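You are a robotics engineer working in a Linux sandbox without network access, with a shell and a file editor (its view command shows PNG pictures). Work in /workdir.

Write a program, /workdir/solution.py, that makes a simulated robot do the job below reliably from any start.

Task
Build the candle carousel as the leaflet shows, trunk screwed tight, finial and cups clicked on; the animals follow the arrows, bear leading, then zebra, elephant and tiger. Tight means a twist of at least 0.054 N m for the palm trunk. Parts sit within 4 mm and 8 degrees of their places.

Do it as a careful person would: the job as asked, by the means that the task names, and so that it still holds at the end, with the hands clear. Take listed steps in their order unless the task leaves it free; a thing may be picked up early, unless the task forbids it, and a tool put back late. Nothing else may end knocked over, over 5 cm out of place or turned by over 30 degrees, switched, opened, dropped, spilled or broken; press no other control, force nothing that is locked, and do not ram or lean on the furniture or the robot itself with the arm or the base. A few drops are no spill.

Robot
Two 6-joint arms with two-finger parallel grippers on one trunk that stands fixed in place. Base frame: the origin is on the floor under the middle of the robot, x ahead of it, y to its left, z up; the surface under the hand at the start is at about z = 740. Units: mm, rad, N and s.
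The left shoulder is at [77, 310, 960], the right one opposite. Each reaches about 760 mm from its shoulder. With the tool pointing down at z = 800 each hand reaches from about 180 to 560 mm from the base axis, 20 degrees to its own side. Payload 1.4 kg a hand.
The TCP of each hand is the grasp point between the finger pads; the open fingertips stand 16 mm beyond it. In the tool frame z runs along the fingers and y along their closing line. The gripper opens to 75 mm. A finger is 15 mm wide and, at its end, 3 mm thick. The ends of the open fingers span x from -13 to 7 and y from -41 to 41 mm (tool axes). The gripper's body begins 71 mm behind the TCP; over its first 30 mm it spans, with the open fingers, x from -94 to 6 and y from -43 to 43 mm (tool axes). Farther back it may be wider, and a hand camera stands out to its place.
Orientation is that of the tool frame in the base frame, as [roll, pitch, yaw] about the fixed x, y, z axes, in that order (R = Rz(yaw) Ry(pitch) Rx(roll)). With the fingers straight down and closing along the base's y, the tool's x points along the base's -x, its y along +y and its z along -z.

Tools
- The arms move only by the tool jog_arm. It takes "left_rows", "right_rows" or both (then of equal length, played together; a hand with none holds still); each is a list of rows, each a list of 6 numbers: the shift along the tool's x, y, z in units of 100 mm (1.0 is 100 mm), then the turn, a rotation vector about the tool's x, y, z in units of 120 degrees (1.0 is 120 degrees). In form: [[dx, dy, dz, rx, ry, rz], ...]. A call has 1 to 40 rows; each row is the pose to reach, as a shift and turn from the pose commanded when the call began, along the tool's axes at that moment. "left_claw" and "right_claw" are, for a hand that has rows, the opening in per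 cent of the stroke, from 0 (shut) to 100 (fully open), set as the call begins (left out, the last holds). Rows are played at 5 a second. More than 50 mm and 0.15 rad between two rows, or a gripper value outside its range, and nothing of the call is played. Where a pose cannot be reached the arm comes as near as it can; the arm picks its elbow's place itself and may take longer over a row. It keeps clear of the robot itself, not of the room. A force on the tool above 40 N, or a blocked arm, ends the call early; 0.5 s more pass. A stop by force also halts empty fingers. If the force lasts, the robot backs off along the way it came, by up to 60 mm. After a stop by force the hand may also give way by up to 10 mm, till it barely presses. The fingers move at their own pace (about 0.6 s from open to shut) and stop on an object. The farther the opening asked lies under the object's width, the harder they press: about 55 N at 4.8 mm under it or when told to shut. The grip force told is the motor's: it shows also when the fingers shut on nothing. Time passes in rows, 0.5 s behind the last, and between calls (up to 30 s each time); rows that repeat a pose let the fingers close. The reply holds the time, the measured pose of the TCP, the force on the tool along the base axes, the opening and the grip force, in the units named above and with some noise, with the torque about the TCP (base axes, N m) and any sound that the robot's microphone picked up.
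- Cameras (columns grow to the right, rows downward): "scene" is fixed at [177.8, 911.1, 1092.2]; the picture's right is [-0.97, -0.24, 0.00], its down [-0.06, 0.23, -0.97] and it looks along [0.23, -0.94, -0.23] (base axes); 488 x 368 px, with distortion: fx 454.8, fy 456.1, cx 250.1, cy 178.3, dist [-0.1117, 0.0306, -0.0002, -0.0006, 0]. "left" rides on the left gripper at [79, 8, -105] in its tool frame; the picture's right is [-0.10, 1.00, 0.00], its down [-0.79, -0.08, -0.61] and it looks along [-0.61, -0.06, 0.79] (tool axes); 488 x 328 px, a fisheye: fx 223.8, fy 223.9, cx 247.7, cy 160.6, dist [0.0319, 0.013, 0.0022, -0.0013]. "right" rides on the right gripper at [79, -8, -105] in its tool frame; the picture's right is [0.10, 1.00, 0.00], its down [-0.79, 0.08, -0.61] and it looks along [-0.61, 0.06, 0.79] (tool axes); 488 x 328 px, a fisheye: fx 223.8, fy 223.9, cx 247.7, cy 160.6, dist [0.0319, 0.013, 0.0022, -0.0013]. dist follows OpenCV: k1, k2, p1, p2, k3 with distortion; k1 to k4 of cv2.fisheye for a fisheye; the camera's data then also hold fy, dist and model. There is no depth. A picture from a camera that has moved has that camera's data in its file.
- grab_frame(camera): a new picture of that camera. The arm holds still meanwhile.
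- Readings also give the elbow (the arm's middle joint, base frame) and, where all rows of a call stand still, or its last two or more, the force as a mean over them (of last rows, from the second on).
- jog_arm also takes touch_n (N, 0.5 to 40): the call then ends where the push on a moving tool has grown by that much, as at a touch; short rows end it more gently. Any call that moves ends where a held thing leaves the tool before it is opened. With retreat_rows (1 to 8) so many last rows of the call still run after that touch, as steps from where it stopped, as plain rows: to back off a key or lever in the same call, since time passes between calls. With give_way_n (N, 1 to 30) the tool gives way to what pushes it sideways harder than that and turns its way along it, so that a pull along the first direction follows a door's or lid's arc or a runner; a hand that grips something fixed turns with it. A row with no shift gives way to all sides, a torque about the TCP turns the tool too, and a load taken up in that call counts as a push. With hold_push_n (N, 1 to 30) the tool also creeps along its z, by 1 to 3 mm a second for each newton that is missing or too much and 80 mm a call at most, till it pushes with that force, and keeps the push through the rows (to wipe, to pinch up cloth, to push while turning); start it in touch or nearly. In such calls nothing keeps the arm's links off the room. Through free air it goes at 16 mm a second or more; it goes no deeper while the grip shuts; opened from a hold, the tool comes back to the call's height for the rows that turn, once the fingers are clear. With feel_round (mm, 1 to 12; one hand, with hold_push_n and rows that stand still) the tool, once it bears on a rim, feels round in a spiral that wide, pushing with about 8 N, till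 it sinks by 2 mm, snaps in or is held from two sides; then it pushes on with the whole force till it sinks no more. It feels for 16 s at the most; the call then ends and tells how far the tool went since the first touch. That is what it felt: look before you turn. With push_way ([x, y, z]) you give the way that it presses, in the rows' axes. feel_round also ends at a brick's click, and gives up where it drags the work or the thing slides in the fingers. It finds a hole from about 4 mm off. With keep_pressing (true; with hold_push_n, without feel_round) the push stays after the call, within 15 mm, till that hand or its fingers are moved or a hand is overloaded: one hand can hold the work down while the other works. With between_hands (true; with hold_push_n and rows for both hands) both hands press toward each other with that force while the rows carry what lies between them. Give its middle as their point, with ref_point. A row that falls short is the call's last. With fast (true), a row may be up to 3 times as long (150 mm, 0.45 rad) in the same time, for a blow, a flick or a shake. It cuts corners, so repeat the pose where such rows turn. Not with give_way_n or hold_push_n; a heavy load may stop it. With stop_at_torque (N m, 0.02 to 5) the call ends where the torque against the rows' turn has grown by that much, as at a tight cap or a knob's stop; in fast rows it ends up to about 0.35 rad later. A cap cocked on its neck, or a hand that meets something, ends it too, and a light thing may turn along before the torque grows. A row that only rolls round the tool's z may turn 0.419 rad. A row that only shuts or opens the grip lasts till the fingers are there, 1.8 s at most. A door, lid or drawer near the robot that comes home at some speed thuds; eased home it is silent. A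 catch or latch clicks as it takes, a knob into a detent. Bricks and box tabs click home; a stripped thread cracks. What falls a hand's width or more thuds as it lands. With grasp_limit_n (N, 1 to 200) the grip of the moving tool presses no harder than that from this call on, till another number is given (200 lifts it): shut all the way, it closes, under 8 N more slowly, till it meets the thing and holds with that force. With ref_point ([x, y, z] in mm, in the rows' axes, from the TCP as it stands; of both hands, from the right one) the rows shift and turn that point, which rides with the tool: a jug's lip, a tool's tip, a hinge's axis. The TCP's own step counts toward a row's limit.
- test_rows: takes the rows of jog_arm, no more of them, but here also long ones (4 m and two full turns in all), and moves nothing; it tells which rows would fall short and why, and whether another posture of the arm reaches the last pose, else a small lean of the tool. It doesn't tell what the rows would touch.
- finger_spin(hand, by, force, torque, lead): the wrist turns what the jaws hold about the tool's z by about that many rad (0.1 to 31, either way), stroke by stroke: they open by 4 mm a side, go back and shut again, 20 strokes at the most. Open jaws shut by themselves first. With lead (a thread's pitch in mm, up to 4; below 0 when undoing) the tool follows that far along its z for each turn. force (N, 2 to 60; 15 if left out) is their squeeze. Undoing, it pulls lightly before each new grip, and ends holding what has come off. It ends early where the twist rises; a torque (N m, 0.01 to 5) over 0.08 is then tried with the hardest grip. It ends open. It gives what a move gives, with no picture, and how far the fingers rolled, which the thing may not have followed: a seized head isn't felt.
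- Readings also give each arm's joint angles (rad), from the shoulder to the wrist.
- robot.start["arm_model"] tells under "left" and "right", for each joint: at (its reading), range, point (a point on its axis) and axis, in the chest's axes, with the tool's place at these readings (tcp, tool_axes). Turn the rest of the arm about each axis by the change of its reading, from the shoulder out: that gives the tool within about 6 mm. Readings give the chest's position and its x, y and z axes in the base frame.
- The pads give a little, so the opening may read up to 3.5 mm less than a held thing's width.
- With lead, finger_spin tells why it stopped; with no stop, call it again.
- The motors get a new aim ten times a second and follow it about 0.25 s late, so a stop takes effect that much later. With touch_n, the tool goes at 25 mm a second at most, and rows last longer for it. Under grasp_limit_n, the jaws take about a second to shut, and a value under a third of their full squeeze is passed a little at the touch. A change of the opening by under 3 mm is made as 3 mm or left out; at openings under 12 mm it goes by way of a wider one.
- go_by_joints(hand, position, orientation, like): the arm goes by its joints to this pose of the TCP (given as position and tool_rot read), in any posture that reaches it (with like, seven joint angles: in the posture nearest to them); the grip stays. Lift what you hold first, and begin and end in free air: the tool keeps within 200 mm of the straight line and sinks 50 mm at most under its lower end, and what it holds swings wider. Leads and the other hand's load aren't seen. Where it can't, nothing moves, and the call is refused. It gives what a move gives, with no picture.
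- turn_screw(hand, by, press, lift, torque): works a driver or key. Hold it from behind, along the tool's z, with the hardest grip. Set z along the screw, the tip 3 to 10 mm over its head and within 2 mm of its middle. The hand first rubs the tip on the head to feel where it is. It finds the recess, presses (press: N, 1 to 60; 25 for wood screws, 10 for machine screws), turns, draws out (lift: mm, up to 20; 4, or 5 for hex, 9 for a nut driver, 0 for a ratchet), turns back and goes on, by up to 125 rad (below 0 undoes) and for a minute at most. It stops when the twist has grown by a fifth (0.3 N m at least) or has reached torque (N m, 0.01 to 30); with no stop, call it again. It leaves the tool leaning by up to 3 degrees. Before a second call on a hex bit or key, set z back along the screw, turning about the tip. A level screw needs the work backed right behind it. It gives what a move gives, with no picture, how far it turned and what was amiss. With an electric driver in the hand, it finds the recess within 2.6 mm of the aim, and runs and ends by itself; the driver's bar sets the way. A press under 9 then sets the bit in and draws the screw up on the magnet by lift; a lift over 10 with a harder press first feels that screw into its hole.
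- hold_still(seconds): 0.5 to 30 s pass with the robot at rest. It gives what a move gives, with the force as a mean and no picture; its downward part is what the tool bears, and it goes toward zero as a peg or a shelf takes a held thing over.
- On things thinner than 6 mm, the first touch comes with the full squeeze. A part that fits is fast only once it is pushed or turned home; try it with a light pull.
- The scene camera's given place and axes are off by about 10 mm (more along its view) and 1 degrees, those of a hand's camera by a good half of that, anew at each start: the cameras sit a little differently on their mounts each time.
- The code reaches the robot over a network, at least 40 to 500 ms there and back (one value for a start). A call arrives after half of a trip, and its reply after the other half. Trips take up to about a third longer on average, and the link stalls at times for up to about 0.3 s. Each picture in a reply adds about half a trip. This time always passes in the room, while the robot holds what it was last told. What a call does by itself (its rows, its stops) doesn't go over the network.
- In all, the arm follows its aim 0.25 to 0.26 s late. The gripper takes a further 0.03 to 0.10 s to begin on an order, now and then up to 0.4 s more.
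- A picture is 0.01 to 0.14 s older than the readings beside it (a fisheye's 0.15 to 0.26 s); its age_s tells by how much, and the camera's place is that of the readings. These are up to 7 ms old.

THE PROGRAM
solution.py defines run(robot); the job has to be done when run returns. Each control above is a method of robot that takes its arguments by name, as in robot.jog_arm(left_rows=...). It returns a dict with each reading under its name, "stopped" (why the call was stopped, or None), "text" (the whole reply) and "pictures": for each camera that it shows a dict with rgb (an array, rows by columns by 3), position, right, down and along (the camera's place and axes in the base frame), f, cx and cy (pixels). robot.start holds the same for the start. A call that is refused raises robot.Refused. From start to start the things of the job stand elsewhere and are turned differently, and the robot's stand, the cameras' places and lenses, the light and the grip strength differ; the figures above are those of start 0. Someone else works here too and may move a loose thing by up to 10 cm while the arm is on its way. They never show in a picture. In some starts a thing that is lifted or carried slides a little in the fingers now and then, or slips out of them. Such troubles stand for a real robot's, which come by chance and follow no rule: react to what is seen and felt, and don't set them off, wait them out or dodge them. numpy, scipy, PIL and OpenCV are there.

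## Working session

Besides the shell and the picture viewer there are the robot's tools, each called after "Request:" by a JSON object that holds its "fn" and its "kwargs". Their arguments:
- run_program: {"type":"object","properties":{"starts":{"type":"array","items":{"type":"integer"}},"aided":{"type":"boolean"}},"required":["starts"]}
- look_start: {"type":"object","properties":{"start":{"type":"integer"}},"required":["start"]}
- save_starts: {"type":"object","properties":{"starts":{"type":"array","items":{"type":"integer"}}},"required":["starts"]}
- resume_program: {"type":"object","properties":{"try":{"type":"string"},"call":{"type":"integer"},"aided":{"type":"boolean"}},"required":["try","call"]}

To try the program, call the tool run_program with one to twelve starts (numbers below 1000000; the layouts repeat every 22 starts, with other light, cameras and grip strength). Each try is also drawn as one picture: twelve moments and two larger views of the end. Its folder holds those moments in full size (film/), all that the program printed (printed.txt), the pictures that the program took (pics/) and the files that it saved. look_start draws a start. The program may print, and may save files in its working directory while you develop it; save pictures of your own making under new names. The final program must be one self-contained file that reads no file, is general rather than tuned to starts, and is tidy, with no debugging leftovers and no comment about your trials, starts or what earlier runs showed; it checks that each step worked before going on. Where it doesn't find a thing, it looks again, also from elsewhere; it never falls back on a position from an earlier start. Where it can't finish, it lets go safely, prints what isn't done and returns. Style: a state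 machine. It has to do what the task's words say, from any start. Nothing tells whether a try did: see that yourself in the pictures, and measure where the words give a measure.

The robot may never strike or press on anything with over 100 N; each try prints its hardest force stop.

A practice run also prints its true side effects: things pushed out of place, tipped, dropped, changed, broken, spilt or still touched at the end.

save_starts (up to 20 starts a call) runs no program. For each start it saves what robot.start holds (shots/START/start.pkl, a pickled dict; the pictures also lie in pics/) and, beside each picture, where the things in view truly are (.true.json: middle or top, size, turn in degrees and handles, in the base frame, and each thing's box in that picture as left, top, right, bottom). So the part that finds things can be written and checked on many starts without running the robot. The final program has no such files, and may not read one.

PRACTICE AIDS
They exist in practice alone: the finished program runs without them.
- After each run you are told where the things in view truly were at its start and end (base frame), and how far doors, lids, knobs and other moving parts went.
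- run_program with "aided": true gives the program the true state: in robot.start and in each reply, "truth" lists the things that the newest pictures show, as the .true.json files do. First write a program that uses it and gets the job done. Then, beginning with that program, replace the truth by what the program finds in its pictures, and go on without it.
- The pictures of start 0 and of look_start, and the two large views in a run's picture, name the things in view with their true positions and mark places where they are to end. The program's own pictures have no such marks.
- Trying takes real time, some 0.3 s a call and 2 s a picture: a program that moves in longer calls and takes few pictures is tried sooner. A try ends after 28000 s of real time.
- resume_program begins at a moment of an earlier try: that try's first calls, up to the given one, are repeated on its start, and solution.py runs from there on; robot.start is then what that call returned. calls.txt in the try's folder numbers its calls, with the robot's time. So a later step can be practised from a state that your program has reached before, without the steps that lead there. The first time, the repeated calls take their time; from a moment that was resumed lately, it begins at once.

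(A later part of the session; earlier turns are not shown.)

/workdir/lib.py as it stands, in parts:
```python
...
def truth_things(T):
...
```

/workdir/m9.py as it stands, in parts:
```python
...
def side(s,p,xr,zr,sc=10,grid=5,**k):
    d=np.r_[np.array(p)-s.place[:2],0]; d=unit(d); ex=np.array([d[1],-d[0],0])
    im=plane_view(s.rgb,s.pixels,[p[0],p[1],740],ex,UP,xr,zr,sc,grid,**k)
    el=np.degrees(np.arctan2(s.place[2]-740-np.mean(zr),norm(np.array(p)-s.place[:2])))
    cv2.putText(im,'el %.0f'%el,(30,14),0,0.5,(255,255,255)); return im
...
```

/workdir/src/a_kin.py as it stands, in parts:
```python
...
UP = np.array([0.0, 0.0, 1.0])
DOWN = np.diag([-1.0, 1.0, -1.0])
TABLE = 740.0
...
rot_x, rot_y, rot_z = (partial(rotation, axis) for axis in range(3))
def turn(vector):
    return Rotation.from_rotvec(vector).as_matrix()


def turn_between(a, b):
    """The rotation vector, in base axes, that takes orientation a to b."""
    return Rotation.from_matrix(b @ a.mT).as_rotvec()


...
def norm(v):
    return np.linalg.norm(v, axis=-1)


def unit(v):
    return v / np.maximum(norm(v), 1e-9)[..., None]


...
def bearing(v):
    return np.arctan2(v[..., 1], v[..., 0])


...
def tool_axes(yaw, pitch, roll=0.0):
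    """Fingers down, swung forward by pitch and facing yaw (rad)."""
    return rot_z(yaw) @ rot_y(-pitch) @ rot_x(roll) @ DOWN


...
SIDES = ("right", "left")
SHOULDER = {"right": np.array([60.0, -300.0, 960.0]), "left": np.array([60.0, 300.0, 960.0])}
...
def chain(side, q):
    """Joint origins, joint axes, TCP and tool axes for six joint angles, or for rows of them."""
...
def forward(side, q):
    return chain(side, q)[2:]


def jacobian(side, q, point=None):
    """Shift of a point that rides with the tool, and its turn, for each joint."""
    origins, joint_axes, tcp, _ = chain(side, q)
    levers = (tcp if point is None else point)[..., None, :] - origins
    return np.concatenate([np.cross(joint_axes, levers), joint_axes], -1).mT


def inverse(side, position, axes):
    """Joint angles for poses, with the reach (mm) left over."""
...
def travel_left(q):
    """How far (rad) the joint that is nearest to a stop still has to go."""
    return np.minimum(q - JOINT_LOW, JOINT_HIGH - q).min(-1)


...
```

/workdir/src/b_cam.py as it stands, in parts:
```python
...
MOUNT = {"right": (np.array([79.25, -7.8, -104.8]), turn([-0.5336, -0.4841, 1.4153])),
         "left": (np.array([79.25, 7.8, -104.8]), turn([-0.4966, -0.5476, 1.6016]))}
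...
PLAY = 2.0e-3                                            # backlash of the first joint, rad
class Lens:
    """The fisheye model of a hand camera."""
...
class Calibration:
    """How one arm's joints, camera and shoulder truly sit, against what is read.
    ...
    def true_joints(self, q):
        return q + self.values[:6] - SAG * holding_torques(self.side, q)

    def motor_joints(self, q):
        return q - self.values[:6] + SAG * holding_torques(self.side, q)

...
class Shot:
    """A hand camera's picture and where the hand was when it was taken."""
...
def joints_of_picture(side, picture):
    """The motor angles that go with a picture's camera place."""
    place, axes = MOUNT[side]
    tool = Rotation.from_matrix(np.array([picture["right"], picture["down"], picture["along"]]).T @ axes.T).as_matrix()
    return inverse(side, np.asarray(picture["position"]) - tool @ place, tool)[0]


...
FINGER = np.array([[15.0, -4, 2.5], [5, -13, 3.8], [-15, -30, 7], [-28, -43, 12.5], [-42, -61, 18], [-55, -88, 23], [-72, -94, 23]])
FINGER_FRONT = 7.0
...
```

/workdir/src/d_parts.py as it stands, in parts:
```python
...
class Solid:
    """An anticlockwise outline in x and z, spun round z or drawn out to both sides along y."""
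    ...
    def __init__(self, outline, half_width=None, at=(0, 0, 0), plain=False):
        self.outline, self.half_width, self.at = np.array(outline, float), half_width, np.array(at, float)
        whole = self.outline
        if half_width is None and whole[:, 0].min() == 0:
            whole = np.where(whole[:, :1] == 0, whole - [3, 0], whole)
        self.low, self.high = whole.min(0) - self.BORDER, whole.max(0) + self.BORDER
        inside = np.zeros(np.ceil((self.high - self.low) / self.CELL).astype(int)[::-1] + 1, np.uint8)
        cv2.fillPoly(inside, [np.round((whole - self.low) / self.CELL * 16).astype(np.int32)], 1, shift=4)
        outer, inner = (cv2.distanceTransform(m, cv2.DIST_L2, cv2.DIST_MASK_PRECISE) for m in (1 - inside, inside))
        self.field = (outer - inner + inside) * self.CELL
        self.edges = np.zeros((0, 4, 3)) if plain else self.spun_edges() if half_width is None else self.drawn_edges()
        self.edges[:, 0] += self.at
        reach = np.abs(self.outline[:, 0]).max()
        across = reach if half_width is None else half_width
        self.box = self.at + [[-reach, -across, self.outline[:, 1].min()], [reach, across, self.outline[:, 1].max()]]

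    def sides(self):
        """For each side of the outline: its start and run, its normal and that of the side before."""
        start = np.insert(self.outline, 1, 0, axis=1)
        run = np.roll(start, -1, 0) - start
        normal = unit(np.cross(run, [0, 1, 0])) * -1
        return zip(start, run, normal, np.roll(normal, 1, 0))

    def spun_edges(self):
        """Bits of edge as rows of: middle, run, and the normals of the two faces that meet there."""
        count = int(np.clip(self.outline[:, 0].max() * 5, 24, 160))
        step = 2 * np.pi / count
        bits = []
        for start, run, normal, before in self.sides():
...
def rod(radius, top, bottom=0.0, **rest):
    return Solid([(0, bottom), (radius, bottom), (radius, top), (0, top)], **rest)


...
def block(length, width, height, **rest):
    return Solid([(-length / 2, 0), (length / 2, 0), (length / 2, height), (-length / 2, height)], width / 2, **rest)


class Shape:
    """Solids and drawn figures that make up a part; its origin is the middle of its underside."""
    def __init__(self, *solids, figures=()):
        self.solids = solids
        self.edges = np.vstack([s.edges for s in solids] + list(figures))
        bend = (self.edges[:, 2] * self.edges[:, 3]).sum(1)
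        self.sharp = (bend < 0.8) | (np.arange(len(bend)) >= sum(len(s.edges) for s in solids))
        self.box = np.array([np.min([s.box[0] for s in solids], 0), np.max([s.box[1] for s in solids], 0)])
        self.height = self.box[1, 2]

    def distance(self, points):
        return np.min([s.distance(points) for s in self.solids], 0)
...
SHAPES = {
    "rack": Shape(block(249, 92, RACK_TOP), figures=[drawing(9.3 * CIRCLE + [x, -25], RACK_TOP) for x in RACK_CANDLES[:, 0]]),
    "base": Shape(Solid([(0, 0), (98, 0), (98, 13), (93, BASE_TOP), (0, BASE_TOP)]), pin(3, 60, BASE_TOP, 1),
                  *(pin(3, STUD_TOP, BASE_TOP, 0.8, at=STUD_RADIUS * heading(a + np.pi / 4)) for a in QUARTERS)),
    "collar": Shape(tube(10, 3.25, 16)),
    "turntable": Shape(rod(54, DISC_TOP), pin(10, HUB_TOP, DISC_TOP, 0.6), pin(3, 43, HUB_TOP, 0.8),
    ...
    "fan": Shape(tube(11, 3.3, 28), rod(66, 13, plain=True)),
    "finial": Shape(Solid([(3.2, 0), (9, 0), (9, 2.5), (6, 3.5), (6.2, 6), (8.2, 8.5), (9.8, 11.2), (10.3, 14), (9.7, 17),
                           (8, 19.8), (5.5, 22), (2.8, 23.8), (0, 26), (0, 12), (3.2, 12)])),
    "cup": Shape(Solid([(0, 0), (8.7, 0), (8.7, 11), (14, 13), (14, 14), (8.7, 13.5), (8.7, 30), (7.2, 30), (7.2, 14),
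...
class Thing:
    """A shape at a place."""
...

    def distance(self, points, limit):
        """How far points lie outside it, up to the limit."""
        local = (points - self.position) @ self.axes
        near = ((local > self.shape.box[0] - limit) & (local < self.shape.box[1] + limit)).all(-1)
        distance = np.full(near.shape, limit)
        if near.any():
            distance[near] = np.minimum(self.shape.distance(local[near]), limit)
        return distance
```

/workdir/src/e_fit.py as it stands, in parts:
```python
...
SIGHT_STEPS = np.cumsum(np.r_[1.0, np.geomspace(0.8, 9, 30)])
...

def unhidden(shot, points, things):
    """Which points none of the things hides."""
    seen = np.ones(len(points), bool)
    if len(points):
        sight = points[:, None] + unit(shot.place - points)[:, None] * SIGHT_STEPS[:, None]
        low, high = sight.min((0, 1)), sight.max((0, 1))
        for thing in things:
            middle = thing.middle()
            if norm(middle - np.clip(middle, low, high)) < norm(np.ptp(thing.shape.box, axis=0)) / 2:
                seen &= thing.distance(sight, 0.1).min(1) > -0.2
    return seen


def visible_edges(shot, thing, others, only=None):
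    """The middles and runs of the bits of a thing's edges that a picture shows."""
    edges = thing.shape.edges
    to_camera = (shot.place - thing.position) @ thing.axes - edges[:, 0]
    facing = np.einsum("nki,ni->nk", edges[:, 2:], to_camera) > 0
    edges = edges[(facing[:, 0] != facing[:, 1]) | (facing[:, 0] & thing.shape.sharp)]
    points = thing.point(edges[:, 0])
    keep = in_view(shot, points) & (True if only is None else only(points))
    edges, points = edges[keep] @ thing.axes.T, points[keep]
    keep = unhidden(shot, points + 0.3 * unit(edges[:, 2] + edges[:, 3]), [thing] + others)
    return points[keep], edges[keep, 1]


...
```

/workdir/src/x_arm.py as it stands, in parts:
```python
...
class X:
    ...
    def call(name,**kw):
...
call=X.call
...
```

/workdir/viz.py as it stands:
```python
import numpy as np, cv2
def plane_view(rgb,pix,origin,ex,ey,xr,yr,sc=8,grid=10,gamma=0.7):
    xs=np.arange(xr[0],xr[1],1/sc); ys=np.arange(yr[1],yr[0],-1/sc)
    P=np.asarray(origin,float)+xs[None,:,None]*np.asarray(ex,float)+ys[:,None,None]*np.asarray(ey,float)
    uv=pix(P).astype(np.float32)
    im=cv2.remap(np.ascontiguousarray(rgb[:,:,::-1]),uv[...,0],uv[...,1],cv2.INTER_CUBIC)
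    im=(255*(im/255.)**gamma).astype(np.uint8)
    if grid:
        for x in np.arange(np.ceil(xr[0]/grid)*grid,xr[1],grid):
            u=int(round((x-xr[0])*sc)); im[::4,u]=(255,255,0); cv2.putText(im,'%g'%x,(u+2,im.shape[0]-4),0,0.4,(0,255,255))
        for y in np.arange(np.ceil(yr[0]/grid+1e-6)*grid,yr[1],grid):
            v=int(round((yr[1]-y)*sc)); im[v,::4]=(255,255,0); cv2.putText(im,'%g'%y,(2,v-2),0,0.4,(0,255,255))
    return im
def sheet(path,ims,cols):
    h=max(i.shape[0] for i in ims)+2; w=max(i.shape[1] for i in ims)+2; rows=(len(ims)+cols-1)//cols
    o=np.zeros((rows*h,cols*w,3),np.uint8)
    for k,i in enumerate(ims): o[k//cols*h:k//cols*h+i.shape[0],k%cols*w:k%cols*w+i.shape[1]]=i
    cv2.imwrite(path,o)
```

```bash
cd /workdir && python3 - <<'E'
s=open('src/d_parts.py').read()
s=s.replace("""        self.box = self.at + [[-reach, -across, self.outline[:, 1].min()], [reach, across, self.outline[:, 1].max()]]
""","""        self.box = self.at + [[-reach, -across, self.outline[:, 1].min()], [reach, across, self.outline[:, 1].max()]]

    def skin(self, spacing):
        \"\"\"Points spread over its surface.\"\"\"
        points = []
        for start, run, _, _ in self.sides():
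            for point in np.linspace(start, start + run, int(np.ceil(norm(run) / spacing)), endpoint=False):
                if self.half_width is None:
                    count = 4 * int(np.ceil(point[0] * np.pi / 2 / spacing)) or 1
                    points += list(rot_z(np.arange(count) * 2 * np.pi / count) @ point)
                else:
                    points += [point + [0, y, 0] for y in (-self.half_width, self.half_width)]
        return self.at + points
""")
s=s.replace("""        self.height = self.box[1, 2]
""","""        self.height = self.box[1, 2]
        self.skin = np.vstack([s.skin(6 + norm(np.ptp(self.box, axis=0)) / 25) for s in solids])
""")
a=s.index("    def distance(self, points, limit):")
s=s[:a]+'''    def bounds(self):
        skin = self.point(self.shape.skin)
        return skin.min(0) - 1, skin.max(0) + 1

    def distance(self, points, limit):
        """How far each of some points lies outside it, up to the limit."""
        limit, near = np.broadcast_to(limit, len(points)), np.arange(len(points))
        low, high = self.bounds()
        for k in (2, 1, 0):
            near = near[np.abs(points[near, k] - (low[k] + high[k]) / 2) < (high[k] - low[k]) / 2 + limit[near]]
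        distance = limit.astype(float)
        if len(near):
            distance[near] = np.minimum(self.shape.distance((points[near] - self.position) @ self.axes), limit[near])
        return distance
'''
s=s.replace('''    "finial": Shape(Solid([(3.2, 0), (9, 0), (9, 2.5), (6, 3.5), (6.2, 6), (8.2, 8.5), (9.8, 11.2), (10.3, 14), (9.7, 17),
                           (8, 19.8), (5.5, 22), (2.8, 23.8), (0, 26), (0, 12), (3.2, 12)])),''',
'''    "finial": Shape(Solid([(3.2, 0), (9, 0), (9, 3), (6, 4.5), (6, 7), (8, 10), (9.7, 12.7), (10.2, 15.5), (9.7, 18.3),
                           (8, 21.2), (5.5, 23.4), (2.8, 25.2), (0, 27.5), (0, 10), (3.2, 10)])),''')
open('src/d_parts.py','w').write(s)
s=open('src/e_fit.py').read()
a=s.index("def unhidden"); b=s.index("def visible_edges")
s=s[:a]+'''def unhidden(shot, points, things):
    """Which points none of the things hides."""
    seen = np.ones(len(points), bool)
    if len(points):
        sight = (points[:, None] + unit(shot.place - points)[:, None] * SIGHT_STEPS[:, None]).reshape(-1, 3)
        low, high = sight.min(0), sight.max(0)
        for thing in things:
            middle = thing.middle()
            if norm(middle - np.clip(middle, low, high)) < norm(np.ptp(thing.shape.box, axis=0)) / 2:
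                seen &= thing.distance(sight, 0.1).reshape(len(points), -1).min(1) > -0.2
    return seen


'''+s[b:]
open('src/e_fit.py','w').write(s)
E
cat > src/f_arm.py <<'E'

# -------------------------------------------------------------------- arms

STIFFNESS = np.array([82, 100, 60, 9, 9, 6.5])           # of the joints' motors, N m per rad
FRICTION = np.array([5, 9, 12, 13, 7, 6]) * 1e-3         # how far a moving joint usually trails its aim, rad
STEP = np.array([0.8, 0.9, 1.0, 1.2, 1.5, 3.0]) * 1e-3   # smaller joint moves are not worth trying
FIRST_JOINT = np.eye(6)[0]


class Trouble(Exception):
    """A step did not go as it should."""


class Arm:
    """Moves one hand to true poses, making up for its calibration, softness and friction."""

    def __init__(self, link, side):
        self.link, self.side, self.calibration = link, side, Calibration(side)
        self.joints, self.play = None, 0.0
        self.lag = np.array([-FRICTION, FRICTION]) / 2
        self.way = np.zeros(6, int)
        self.held = None   # the part in the fingers, placed in the tool's axes

    def read(self, reply):
        q, way = reply[self.side + "_joint angles"], 1 if self.side == "right" else -1
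        joints = np.array([way * q[0], q[1], q[3] - np.pi / 2, q[4] - np.pi / 2, -way * (q[5] - np.pi / 2), -way * q[6]])
        if self.joints is None:
            self.joints, self.aim = joints, joints
        self.play = np.clip(self.play - (joints[0] - self.joints[0]), -PLAY, PLAY)
        self.joints, self.width = joints, reply[self.side + "_width"]
        self.force = np.array(reply[self.side + "_contact_force"])
        self.locate()

    def locate(self):
        self.true_joints = self.calibration.true_joints(self.joints + FIRST_JOINT * self.play)
        self.tcp, self.tool = self.calibration.forward(self.true_joints)

    def load(self):
        """The held part at its place in the room."""
        return self.held.moved(self.tcp + self.tool @ self.held.position, self.tool @ self.held.axes)

    def solve(self, positions, axes):
        """True joint angles for poses, and whether the arm gets there."""
        joints, reach = self.calibration.inverse(np.asarray(positions, float), axes)
        return joints, (reach > 1.5) & (travel_left(joints - self.calibration.values[:6]) > 0.04)

    def line(self, position, axes, pace):
        """True joint angles along a straight line to a pose, in steps of pace mm."""
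        twist = turn_between(self.tool, axes)
        count = int(max(1, np.ceil(norm(position - self.tcp) / pace), np.ceil(norm(twist) / 0.1)))
        shares = np.arange(1, count + 1)[:, None] / count
        path, reached = self.solve(self.tcp + (position - self.tcp) * shares, turn(twist * shares) @ self.tool)
        if not reached[-1]:
            raise Trouble(f"the {self.side} hand cannot reach {np.round(position)}")
        return path

    def drive(self, aims, opening=None, **options):
        """Plays motor aims, in rows that the robot takes; gives the reply."""
        if opening is not None:
            options[self.side + "_claw"] = float(np.clip(opening / 0.75, 0, 100))
        aims = in_steps(self.side, np.vstack([self.aim, aims]), 45, 0.14)
        for first in range(0, len(aims), 40):
            origin, axes = forward(self.side, self.aim)
            places, tools = forward(self.side, aims[first:first + 40])
            rows = np.c_[(places - origin) @ axes / 100, turn_between(np.eye(3), axes.T @ tools) / np.radians(120)]
            reply = self.link.call("jog_arm", **{self.side + "_rows": rows.tolist()}, **options)
            self.aim = aims[first:first + 40][-1]
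            if reply["stopped"] or "out of reach" in reply["text"]:
                self.aim = self.joints
                raise Trouble(f"the {self.side} arm stopped: {reply['stopped'] or 'out of reach'}")
        return reply

    def give(self, true_joints, force):
        """How far the motors' aims must lead for the tool to push with a force."""
        return np.asarray(force, float) @ jacobian(self.side, true_joints)[..., :3, :] / 1000 / STIFFNESS

    def follow(self, path, push=None, learn=True, **options):
        """Goes through true joint angles, each joint led by its friction, and pushing with a force if one is given."""
        self.goal = self.calibration.forward(path[-1])
        at, aim, aims, moved = self.joints + FIRST_JOINT * self.play, self.aim, [], np.zeros(6, bool)
        for wanted in self.calibration.motor_joints(path):
            moving = np.abs(wanted - at) > STEP
            self.way = np.where(moving, wanted > at, self.way)
            lead = self.lag[self.way, range(6)] + FIRST_JOINT * (2 * self.way - 1) * PLAY
            at, aim, moved = np.where(moving, wanted, at), np.where(moving, wanted + lead, aim), moved | moving
            aims.append(aim)
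        if push is not None:
            aims = list(np.array(aims) + self.give(path, push))
        reply = self.drive(aims + aims[-1:], **options)
        if learn and push is None:
            seen = np.clip(self.aim - self.joints, -3 * FRICTION, 3 * FRICTION)
            self.lag[self.way, range(6)] += 0.4 * moved * (seen - self.lag[self.way, range(6)])
        return reply

    def glide(self, position, axes=None, pace=15.0, **options):
        return self.follow(self.line(position, self.goal[1] if axes is None else axes, pace), **options)

    def settle(self, tolerance, tries=3):
        goal = self.goal
        for _ in range(tries):
            if norm((goal[0] - self.tcp) * [1, 1, 0.5]) > tolerance:
                self.glide(*goal)
        return self.tcp - goal[0]

    def relax(self):
        """Takes back whatever the motors lead by beyond their friction."""
        easy = np.clip(self.aim, self.joints - 0.7 * FRICTION, self.joints + 0.7 * FRICTION)
        return self.drive(np.linspace(self.aim, easy, 4)[[1, 2, 3, 3]])

    def grip(self, opening):
        return self.drive([self.aim], opening)

    def anchor(self, position, axes):
        """Goes to a pose in free air by the robot's own means, so that the motors' aim is known."""
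        self.link.call("go_by_joints", hand=self.side, position=list(map(float, position)),
                       orientation=Rotation.from_matrix(axes).as_euler("xyz").tolist())
        self.aim = inverse(self.side, np.asarray(position, float), axes)[0]
        self.goal = self.tcp, self.tool

    def look(self):
        picture = self.link.call("grab_frame", camera=self.side)["pictures"][self.side]
        joints = joints_of_picture(self.side, picture) + FIRST_JOINT * self.play
        return Shot(picture["rgb"], Lens(picture), self.calibration, joints, self.width)


def in_steps(side, corners, shift, swing):
    """Joint angles on the way from the first of some corners through the others, in bounded steps of the tool."""
    steps = []
    for start, end in zip(corners, corners[1:]):
        count = 1
        while True:
            between = np.linspace(start, end, count + 1)
            places, tools = forward(side, between)
            excess = max(norm(np.diff(places, axis=0)).max() / shift, norm(turn_between(tools[:-1], tools[1:])).max() / swing)
            if excess <= 1:
                break
            count = int(np.ceil(count * excess))
        steps.append(between[1:])
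    return np.vstack(steps)
E
cat > src/g_room.py <<'E'

# ---------------------------------------------------------- room for the arms

AMPLE = 20.0   # gaps wider than this all count the same, mm


def row_of_balls(start, end, count, radius):
    return np.c_[np.linspace(start, end, count), np.full(count, radius)]


def finger_balls():
    """Small balls over the finger on the tool's +y side, when it is shut."""
    balls = []
    for z in (14.5, 10, 5, -1, -8, -16, -25, -35, -45, -54):
        back, thick = (np.interp(-z, -FINGER[:, 0], FINGER[:, k]) for k in (1, 2))
        count = int(np.ceil((FINGER_FRONT - back) / (8 - min(z, 0) / 4))) + 1
        balls.append(row_of_balls([back + 1.5, thick - 1.5, z], [FINGER_FRONT - 1.5, thick - 1.5, z], count, 1.5))
        if z < -5:
            balls.append(row_of_balls([back + 1.5, 1.5, z], [FINGER_FRONT - 1.5, 1.5, z], 2, 1.5))
    return np.vstack(balls)


FINGER_BALLS = finger_balls()
PALM_BALLS = np.vstack([row_of_balls([-82, y, -72], [-6, y, -72], 5, 14) for y in (-32, -11, 11, 32)]
                       + [row_of_balls([-44, 0, -100], [-44, 0, -190], 5, 31), [-82, 0, -98, 20],
                          row_of_balls([-5, 0, -125], [65, 0, -125], 7, 9)])


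def hand_balls(side, width):
    """Balls (x, y, z, radius) that fill a hand, in the tool's axes; the camera's come last."""
    finger = FINGER_BALLS + [0, width / 2, 0, 0]
    place, axes = MOUNT[side]
    camera = place - 16 * axes[:, 2]
    return np.vstack([finger, finger * [1, -1, 1, 1], PALM_BALLS, np.r_[place, 15],
                      row_of_balls(camera - 10 * axes[:, 0], camera + 10 * axes[:, 0], 3, 17)])


def link_balls(side, joints):
    """Centres and radii of balls that fill the wrist motor, the forearm and the upper arm."""
    origins, joint_axes, _, _ = chain(side, joints)
    shoulder, elbow, hinge, wrist = np.moveaxis(origins[:, 1:5], 1, 0)
    centres = [wrist + 48 * joint_axes[:, 4], *np.linspace(hinge, elbow, 7), *np.linspace(elbow, shoulder, 6)[1:-1]]
    return np.stack(centres, 1), np.r_[38.0, [46] * 11]


BODY = [Thing("body", [135, 0, 700], shape=Shape(block(70, 880, 150, plain=True)))] + [
    Thing("shoulder", SHOULDER[side] - [0, 0, 110], shape=Shape(rod(66, 160, plain=True))) for side in SIDES]
IDLE_HAND = Shape(block(200, 125, 260, plain=True))


class Room:
    """What the arms have to keep clear of."""

    def __init__(self, arms):
        self.arms, self.things, self.clutter = arms, [], []

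    def gaps(self, arm, joints, width, load=None, skip=()):
        """For rows of true joint angles: each ball's gap to the nearest obstacle, and the gap it needs at least."""
        tcp, tool = arm.calibration.forward(joints)
        balls = hand_balls(arm.side, width)
        count = len(balls)
        if load is not None:
            balls = np.vstack([balls, np.c_[load.point(load.shape.skin), np.zeros(len(load.shape.skin))]])
        links, link_radii = link_balls(arm.side, joints)
        centres = np.concatenate([tcp[:, None] + balls[:, :3] @ tool.mT, links[:, :8]], 1)
        radii = np.r_[balls[:, 3], link_radii[:8]]
        points, limit = centres.reshape(-1, 3), np.tile(radii + AMPLE, len(joints))
        idle = [Thing("hand", a.tcp + a.tool @ [5, 0, 16], a.tool @ DOWN, IDLE_HAND) for a in self.arms if a is not arm]
        distance = np.minimum(points[:, 2] - TABLE, limit)
        for thing in BODY + idle + self.clutter + self.things:
            if thing not in skip:
                distance = thing.distance(points, distance.clip(0))
        gaps = distance.reshape(len(joints), -1) - radii
        own_arm = (norm(centres[:, count - 2, None] - links[:, 2:]) - link_radii[2:]).min(1) - radii[count - 2]
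        gaps[:, count - 2] = np.minimum(gaps[:, count - 2], own_arm)
        return gaps, np.r_[np.interp(norm(balls[:, :3]), [15, 60, 130], [1.0, 2.5, 3.5]), [3.0] * 8]

    def clear(self, arm, joints, width, load=None, skip=(), margin=0.0):
        gaps, least = self.gaps(arm, joints, width, load, skip)
        return (gaps > np.maximum(least, margin)).all(1)

    def rate(self, arm, positions, axes, width, load=None, skip=()):
        """How awkward poses are for an arm: infinite where they are out of reach or have no room."""
        joints, reach = arm.calibration.inverse(positions, axes)
        travel = travel_left(joints - arm.calibration.values[:6])
        cost = np.full(len(joints), np.inf)
        usable = np.flatnonzero((reach > 4) & (travel > 0.08))
        for rows in np.array_split(usable, len(usable) // 400 + 1) if len(usable) else ():
            gaps, least = self.gaps(arm, joints[rows], width, load, skip)
            tight = (np.maximum(1 - gaps / (4.5 * least), 0) ** 2).sum(1)
            strain = (3 * np.exp(-reach[rows] / 12) + 3 * np.exp(-travel[rows] / 0.15)
                      + 0.3 * joints[rows, 5] ** 2 + 0.8 * joints[rows, 4] ** 2)
            cost[rows] = np.where((gaps > least).all(1), 2 * np.sqrt(tight) + strain, np.inf)
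        return cost

    def exits(self, arm, joints, width, load):
        """Straight ways from a posture out into the open: for each of some heights the shortest."""
        tcp, tool = arm.calibration.forward(joints)
        gaps, least = self.gaps(arm, joints[None], width, load)
        allowed = np.minimum(least, gaps[0] - 1)
        inward = unit((SHOULDER[arm.side] - tcp) * [1, 1, 0])
        for level in np.arange(TABLE + 45, TABLE + 340, 30):
            found = None
            for back, pull in ((0, 0), (40, 0), (0, 50), (90, 0), (40, 60), (0, 130), (90, 90), (60, 180)):
                corner = tcp - back * tool[:, 2]
                end = corner + pull * inward + UP * max(level - corner[2], 0)
                places = np.vstack([np.linspace(a, b, int(np.ceil(norm(b - a) / 12)) + 1)[1:]
                                    for a, b in ((tcp, corner), (corner, end))] + [end])
                path, reached = arm.solve(places, tool[None])
                if reached.all():
                    gaps = self.gaps(arm, path, width, load)[0]
                    if (gaps > allowed).all() and gaps[-1].min() > 13:
                        found = path
                        break
            yield found

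    def route(self, arm, goal, width):
        """True joint angles that lead an arm, with what it holds, to a goal past all obstacles, and no higher than need be."""
        start = arm.true_joints
        direct = in_steps(arm.side, [start, goal], 12, 0.08)
        gaps, least = self.gaps(arm, np.vstack([start, direct]), width, arm.held)
        ramp = np.minimum(np.arange(len(gaps)), np.arange(len(gaps))[::-1])[:, None]
        if len(direct) < 12 and (gaps >= np.minimum(gaps[[0, -1]].min(0) - 1 + ramp, 12)).all():
            return in_steps(arm.side, [start, goal], 20, 0.1)
        for out, into in zip(self.exits(arm, start, width, arm.held), self.exits(arm, goal, width, arm.held)):
            if out is None or into is None:
                continue
            tcp, tool = arm.calibration.forward((out[-1] + into[-1]) / 2)
            for pull in (0, 60, 130):
                middle, reached = arm.solve(tcp + pull * unit((SHOULDER[arm.side] - tcp) * [1, 1, 0]), tool)
                corners = [out[-1], middle, into[-1]]
                if reached and self.clear(arm, in_steps(arm.side, corners, 15, 0.08), width, arm.held, margin=12).all():
                    return np.vstack([out[-1::-2][::-1], in_steps(arm.side, corners, 36, 0.12), into[::-1][::2], goal])
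        raise Trouble(f"no way for the {arm.side} hand")
E
cat > src/h_plan.py <<'E'

# ------------------------------------------------- planning grips and moves

ANIMALS = ("bear", "zebra", "elephant", "tiger")
SPINS = rot_z(np.radians(np.arange(0, 360, 10)))
PICK_SLACK, DROP_SLACK = 14.0, 8.0   # how much wider than a part the fingers stand, mm

# Where a part is gripped: heights over its underside, and its width there.
GRIPS = {"collar": ((9,), 20), "turntable": ((25,), 20), "trunk": ((54, 40), 17.5), "crown": ((16.5,), 16),
         "fan": ((21,), 22), "finial": ((15.5,), 20.5), "cup": ((23,), 17.5), "candle": ((43, 31), 13),
         **{name: ((24,), 13) for name in ANIMALS}}


class Holds:
    """Ways to hold a part: its places and axes in the tool's axes, its width, and how poor each way is."""

    def __init__(self, name, positions, axes, widths, costs):
        self.name, self.positions, self.axes, self.widths, self.costs = name, positions, axes, widths, costs

    @classmethod
    def of(cls, name):
        heights, width = GRIPS[name]
        grips = [([0, 0, height], 0.0, width, 0.5 * k) for k, height in enumerate(heights)]
        if name in ANIMALS:
            tail, nose = SHAPES[name].box[:, 0]
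            grips += [([0, 0, heights[0]], np.pi, width, 0.0)]
            grips += [([(tail + nose) / 2, 0, heights[0]], spin, nose - tail, 4.0) for spin in (-np.pi / 2, np.pi / 2)]
        rows = [([0, 0, depth] - tool_axes(spin, pitch).T @ point, tool_axes(spin, pitch).T, width,
                 cost + (depth / 10) ** 2 + 0.8 * (pitch - 0.2) ** 2)
                for point, spin, width, cost in grips for pitch in np.radians(np.arange(-175, 181, 5)) for depth in (3, 7, 11)]
        return cls(name, *map(np.array, zip(*rows)))

    @classmethod
    def single(cls, held):
        return cls(held.name, held.position[None], held.axes[None], np.array([held.width]), np.zeros(1))

    def thing(self, row):
        held = Thing(self.name, self.positions[row], self.axes[row])
        held.width = self.widths[row]
        return held

    def rate(self, room, arm, thing, slack, lifts, among=None, skip=()):
        """For each hold the cost and the pose of the handiest way to have the part at a place, and at heights over it."""
        spins = np.eye(3)[None] if self.name in ANIMALS else SPINS
        tools = (thing.axes @ spins)[None] @ self.axes.mT[:, None]
        places = thing.position - np.matvec(tools, self.positions[:, None])
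        costs = np.where((tools[..., 2, 2] < 0.1) & (tools[..., 2, 0] < 0.75) & (np.abs(tools[..., 2, 1]) < 0.45),
                         10 * tools[..., 2, 1] ** 2, np.inf)
        if among is not None:
            costs[~among] = np.inf
        for width in np.unique(self.widths):
            for lift in lifts:
                open_ = np.isfinite(costs) & (self.widths == width)[:, None]
                costs[open_] += room.rate(arm, places[open_] + lift * UP, tools[open_], width + slack, skip=skip) / len(lifts)
        rows, best = np.arange(len(costs)), costs.argmin(1)
        return costs[rows, best], places[rows, best], tools[rows, best]
E
cat > g8.py <<'E'
from lib import *
import time
def layout(st):
    T={}
    for f in glob.glob(f'shots/{st}/pics/*.true.json'):
        j=json.load(open(f)); j=j if isinstance(j,list) else j.get('things',j)
        for t in j: T[(t['name'],tuple(t['centre']))]=t
    return truth_things(T.values())
def arms():
    A=[Arm(None,s) for s in SIDES]
    for a,y in zip(A,(-320,380)):
        a.joints=inverse(a.side,np.array([280.,y,1000]),tool_axes(0,0.3))[0]; a.locate()
    return A
def yp(R): return '%d/%d'%(np.degrees(bearing(np.cross(R[:,1],UP))),np.degrees(np.arctan2(-R[2,0],-R[2,2])))
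if __name__=='__main__':
  for st in (1,11,17):
    A=arms(); room=Room(A); room.things=layout(st)
    for t in room.things:
        if t.name in GRIPS and not t.tilt:
            H=Holds.of(t.name); o=[]; t0=time.time()
            for a in A:
                c,P,R=H.rate(room,a,t,PICK_SLACK,(0,25)); k=(c+H.costs).argmin(); o.append('%s n%d %.1f %s'%(a.side[0],np.isfinite(c).sum(),c[k]+H.costs[k],yp(R[k])))
                if np.isfinite(c[k]):
                    t1=time.time(); p=room.route(a,a.solve(P[k]+[0,0,25],R[k])[0],H.widths[k]+14); o.append('route %d %.2fs'%(len(p),time.time()-t1))
            print(st,t.name,t.position[:2].round(),o,'%.2f'%(time.time()-t0))
E
python3 g8.py
```

```text
1 collar [387. -69.] ['r n15 2.0 35/0', 'route 16 0.01s', 'l n15 2.2 -45/14', 'route 21 0.01s'] 0.18
1 turntable [ 649. -323.] ['r n19 1.3 -6/35', 'route 17 0.01s', 'l n0 inf 143/-175'] 0.05
1 tiger [ 705. -143.] ['r n3 6.2 0/45', 'route 19 0.01s', 'l n0 inf -90/-175'] 0.02
1 elephant [391.  -7.] ['r n79 0.3 88/10', 'route 19 0.01s', 'l n79 0.3 -92/10', 'route 21 0.01s'] 0.06
1 zebra [ 368. -198.] ['r n119 0.3 -32/5', 'route 13 0.01s', 'l n17 0.4 -32/35', 'route 28 0.02s'] 0.06
1 bear [ 372. -138.] ['r n105 0.3 81/5', 'route 17 0.01s', 'l n43 0.5 -99/29', 'route 25 0.02s'] 0.06
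1 crown [ 356. -275.] ['r n12 2.6 0/0', 'route 11 0.01s', 'l n0 inf 81/-175'] 0.11
1 fan [ 483. -344.] ['r n13 2.5 -8/5', 'route 13 0.01s', 'l n0 inf 92/-175'] 0.09
1 candle [443. 110.] ['r n98 0.2 49/29', 'route 21 0.02s', 'l n134 0.1 -30/14', 'route 16 0.01s'] 0.30
1 candle [493. 110.] ['r n44 0.3 39/40', 'route 22 0.01s', 'l n134 0.1 -19/14', 'route 18 0.01s'] 0.27
1 candle [543. 110.] ['r n33 0.5 30/45', 'route 22 0.01s', 'l n134 0.1 -19/25', 'route 18 0.01s'] 0.22
1 candle [593. 110.] ['r n14 1.1 49/55', 'route 22 0.02s', 'l n94 0.2 -19/29', 'route 20 0.02s'] 0.15
1 trunk [648.  60.] ['r n19 1.0 20/59', 'route 22 0.02s', 'l n32 0.6 -40/50', 'route 21 0.01s'] 0.12
1 cup [744.  87.] ['r n0 inf 102/-175', 'l n0 inf 102/-175'] 0.02
11 collar [ 255. -140.] ['r n15 2.0 44/-5', 'route 13 0.01s', 'l n13 2.1 -66/10', 'route 25 0.01s'] 0.21
11 turntable [ 488. -352.] ['r n45 0.9 -3/5', 'route 14 0.01s', 'l n0 inf -73/-175'] 0.12
11 tiger [199. -57.] ['r n21 1.0 -41/-14', 'route 15 0.01s', 'l n12 0.6 -41/-14', 'route 23 0.01s'] 0.06
11 elephant [506. 139.] ['r n10 1.6 2/50', 'route 23 0.03s', 'l n108 0.2 2/14', 'route 18 0.01s'] 0.07
11 zebra [210. 101.] ['r n10 1.5 -23/0', 'route 21 0.01s', 'l n20 0.8 -23/0', 'route 17 0.01s'] 0.06
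11 bear [ 228. -221.] ['r n75 1.1 -79/-14', 'route 19 0.01s', 'l n8 1.7 -79/35', 'route 28 0.02s'] 0.06
11 crown [ 197. -339.] ['r n9 2.7 -17/-20', 'route 11 0.01s', 'l n0 inf -97/-175'] 0.09
11 fan [ 329. -386.] ['r n13 2.4 -13/0', 'route 11 0.01s', 'l n0 inf 96/-175'] 0.10
11 candle [284.  75.] ['r n133 0.1 56/14', 'route 20 0.01s', 'l n134 0.1 -43/10', 'route 16 0.01s'] 0.37
11 candle [334.  73.] ['r n132 0.1 56/14', 'route 20 0.01s', 'l n134 0.1 -43/10', 'route 16 0.01s'] 0.42
11 candle [384.  70.] ['r n134 0.1 46/20', 'route 20 0.01s', 'l n134 0.1 -33/14', 'route 18 0.01s'] 0.38
11 candle [434.  68.] ['r n83 0.2 46/25', 'route 20 0.02s', 'l n134 0.1 -33/25', 'route 18 0.01s'] 0.33
11 trunk [486.  15.] ['r n85 0.5 36/50', 'route 17 0.01s', 'l n85 0.5 -43/50', 'route 19 0.01s'] 0.27
11 cup [318. 166.] ['r n45 1.8 58/40', 'route 23 0.02s', 'l n57 1.6 -31/0', 'route 13 0.01s'] 0.18
17 collar [ 682. -417.] ['r n1 3.9 -8/35', 'route 18 0.01s', 'l n0 inf 32/-175'] 0.04
17 turntable [ 638. -328.] ['r n27 1.3 -5/35', 'route 17 0.01s', 'l n0 inf -95/-175'] 0.05
17 tiger [329.   6.] ['r n112 0.5 -21/5', 'route 18 0.01s', 'l n122 0.2 -21/10', 'route 20 0.02s'] 0.07
17 elephant [353.  55.] ['r n90 0.2 84/14', 'route 20 0.02s', 'l n119 0.4 -96/5', 'route 21 0.01s'] 0.07
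17 zebra [418. -44.] ['r n94 0.4 93/10', 'route 19 0.01s', 'l n50 0.3 -87/20', 'route 22 0.02s'] 0.06
17 bear [ 429. -184.] ['r n141 0.5 -50/5', 'route 14 0.01s', 'l n17 0.3 -50/40', 'route 27 0.01s'] 0.06
17 crown [ 381. -262.] ['r n12 2.6 5/0', 'route 11 0.01s', 'l n0 inf 105/-175'] 0.12
17 fan [ 473. -371.] ['r n13 2.5 -9/5', 'route 13 0.01s', 'l n0 inf 100/-175'] 0.09
17 candle [443. 110.] ['r n98 0.2 49/29', 'route 21 0.01s', 'l n134 0.1 -30/14', 'route 16 0.01s'] 0.29
17 candle [493. 110.] ['r n40 0.3 39/40', 'route 22 0.01s', 'l n134 0.1 -19/14', 'route 18 0.01s'] 0.26
17 candle [543. 110.] ['r n33 0.5 30/45', 'route 22 0.01s', 'l n134 0.1 -19/25', 'route 18 0.01s'] 0.21
17 candle [593. 110.] ['r n16 1.1 49/55', 'route 22 0.01s', 'l n92 0.2 -19/29', 'route 20 0.01s'] 0.14
17 trunk [648.  60.] ['r n18 1.0 20/59', 'route 22 0.01s', 'l n32 0.6 -40/50', 'route 21 0.01s'] 0.12
17 cup [619. 194.] ['r n0 inf 33/-175', 'l n32 1.8 -7/45', 'route 17 0.01s'] 0.05
```

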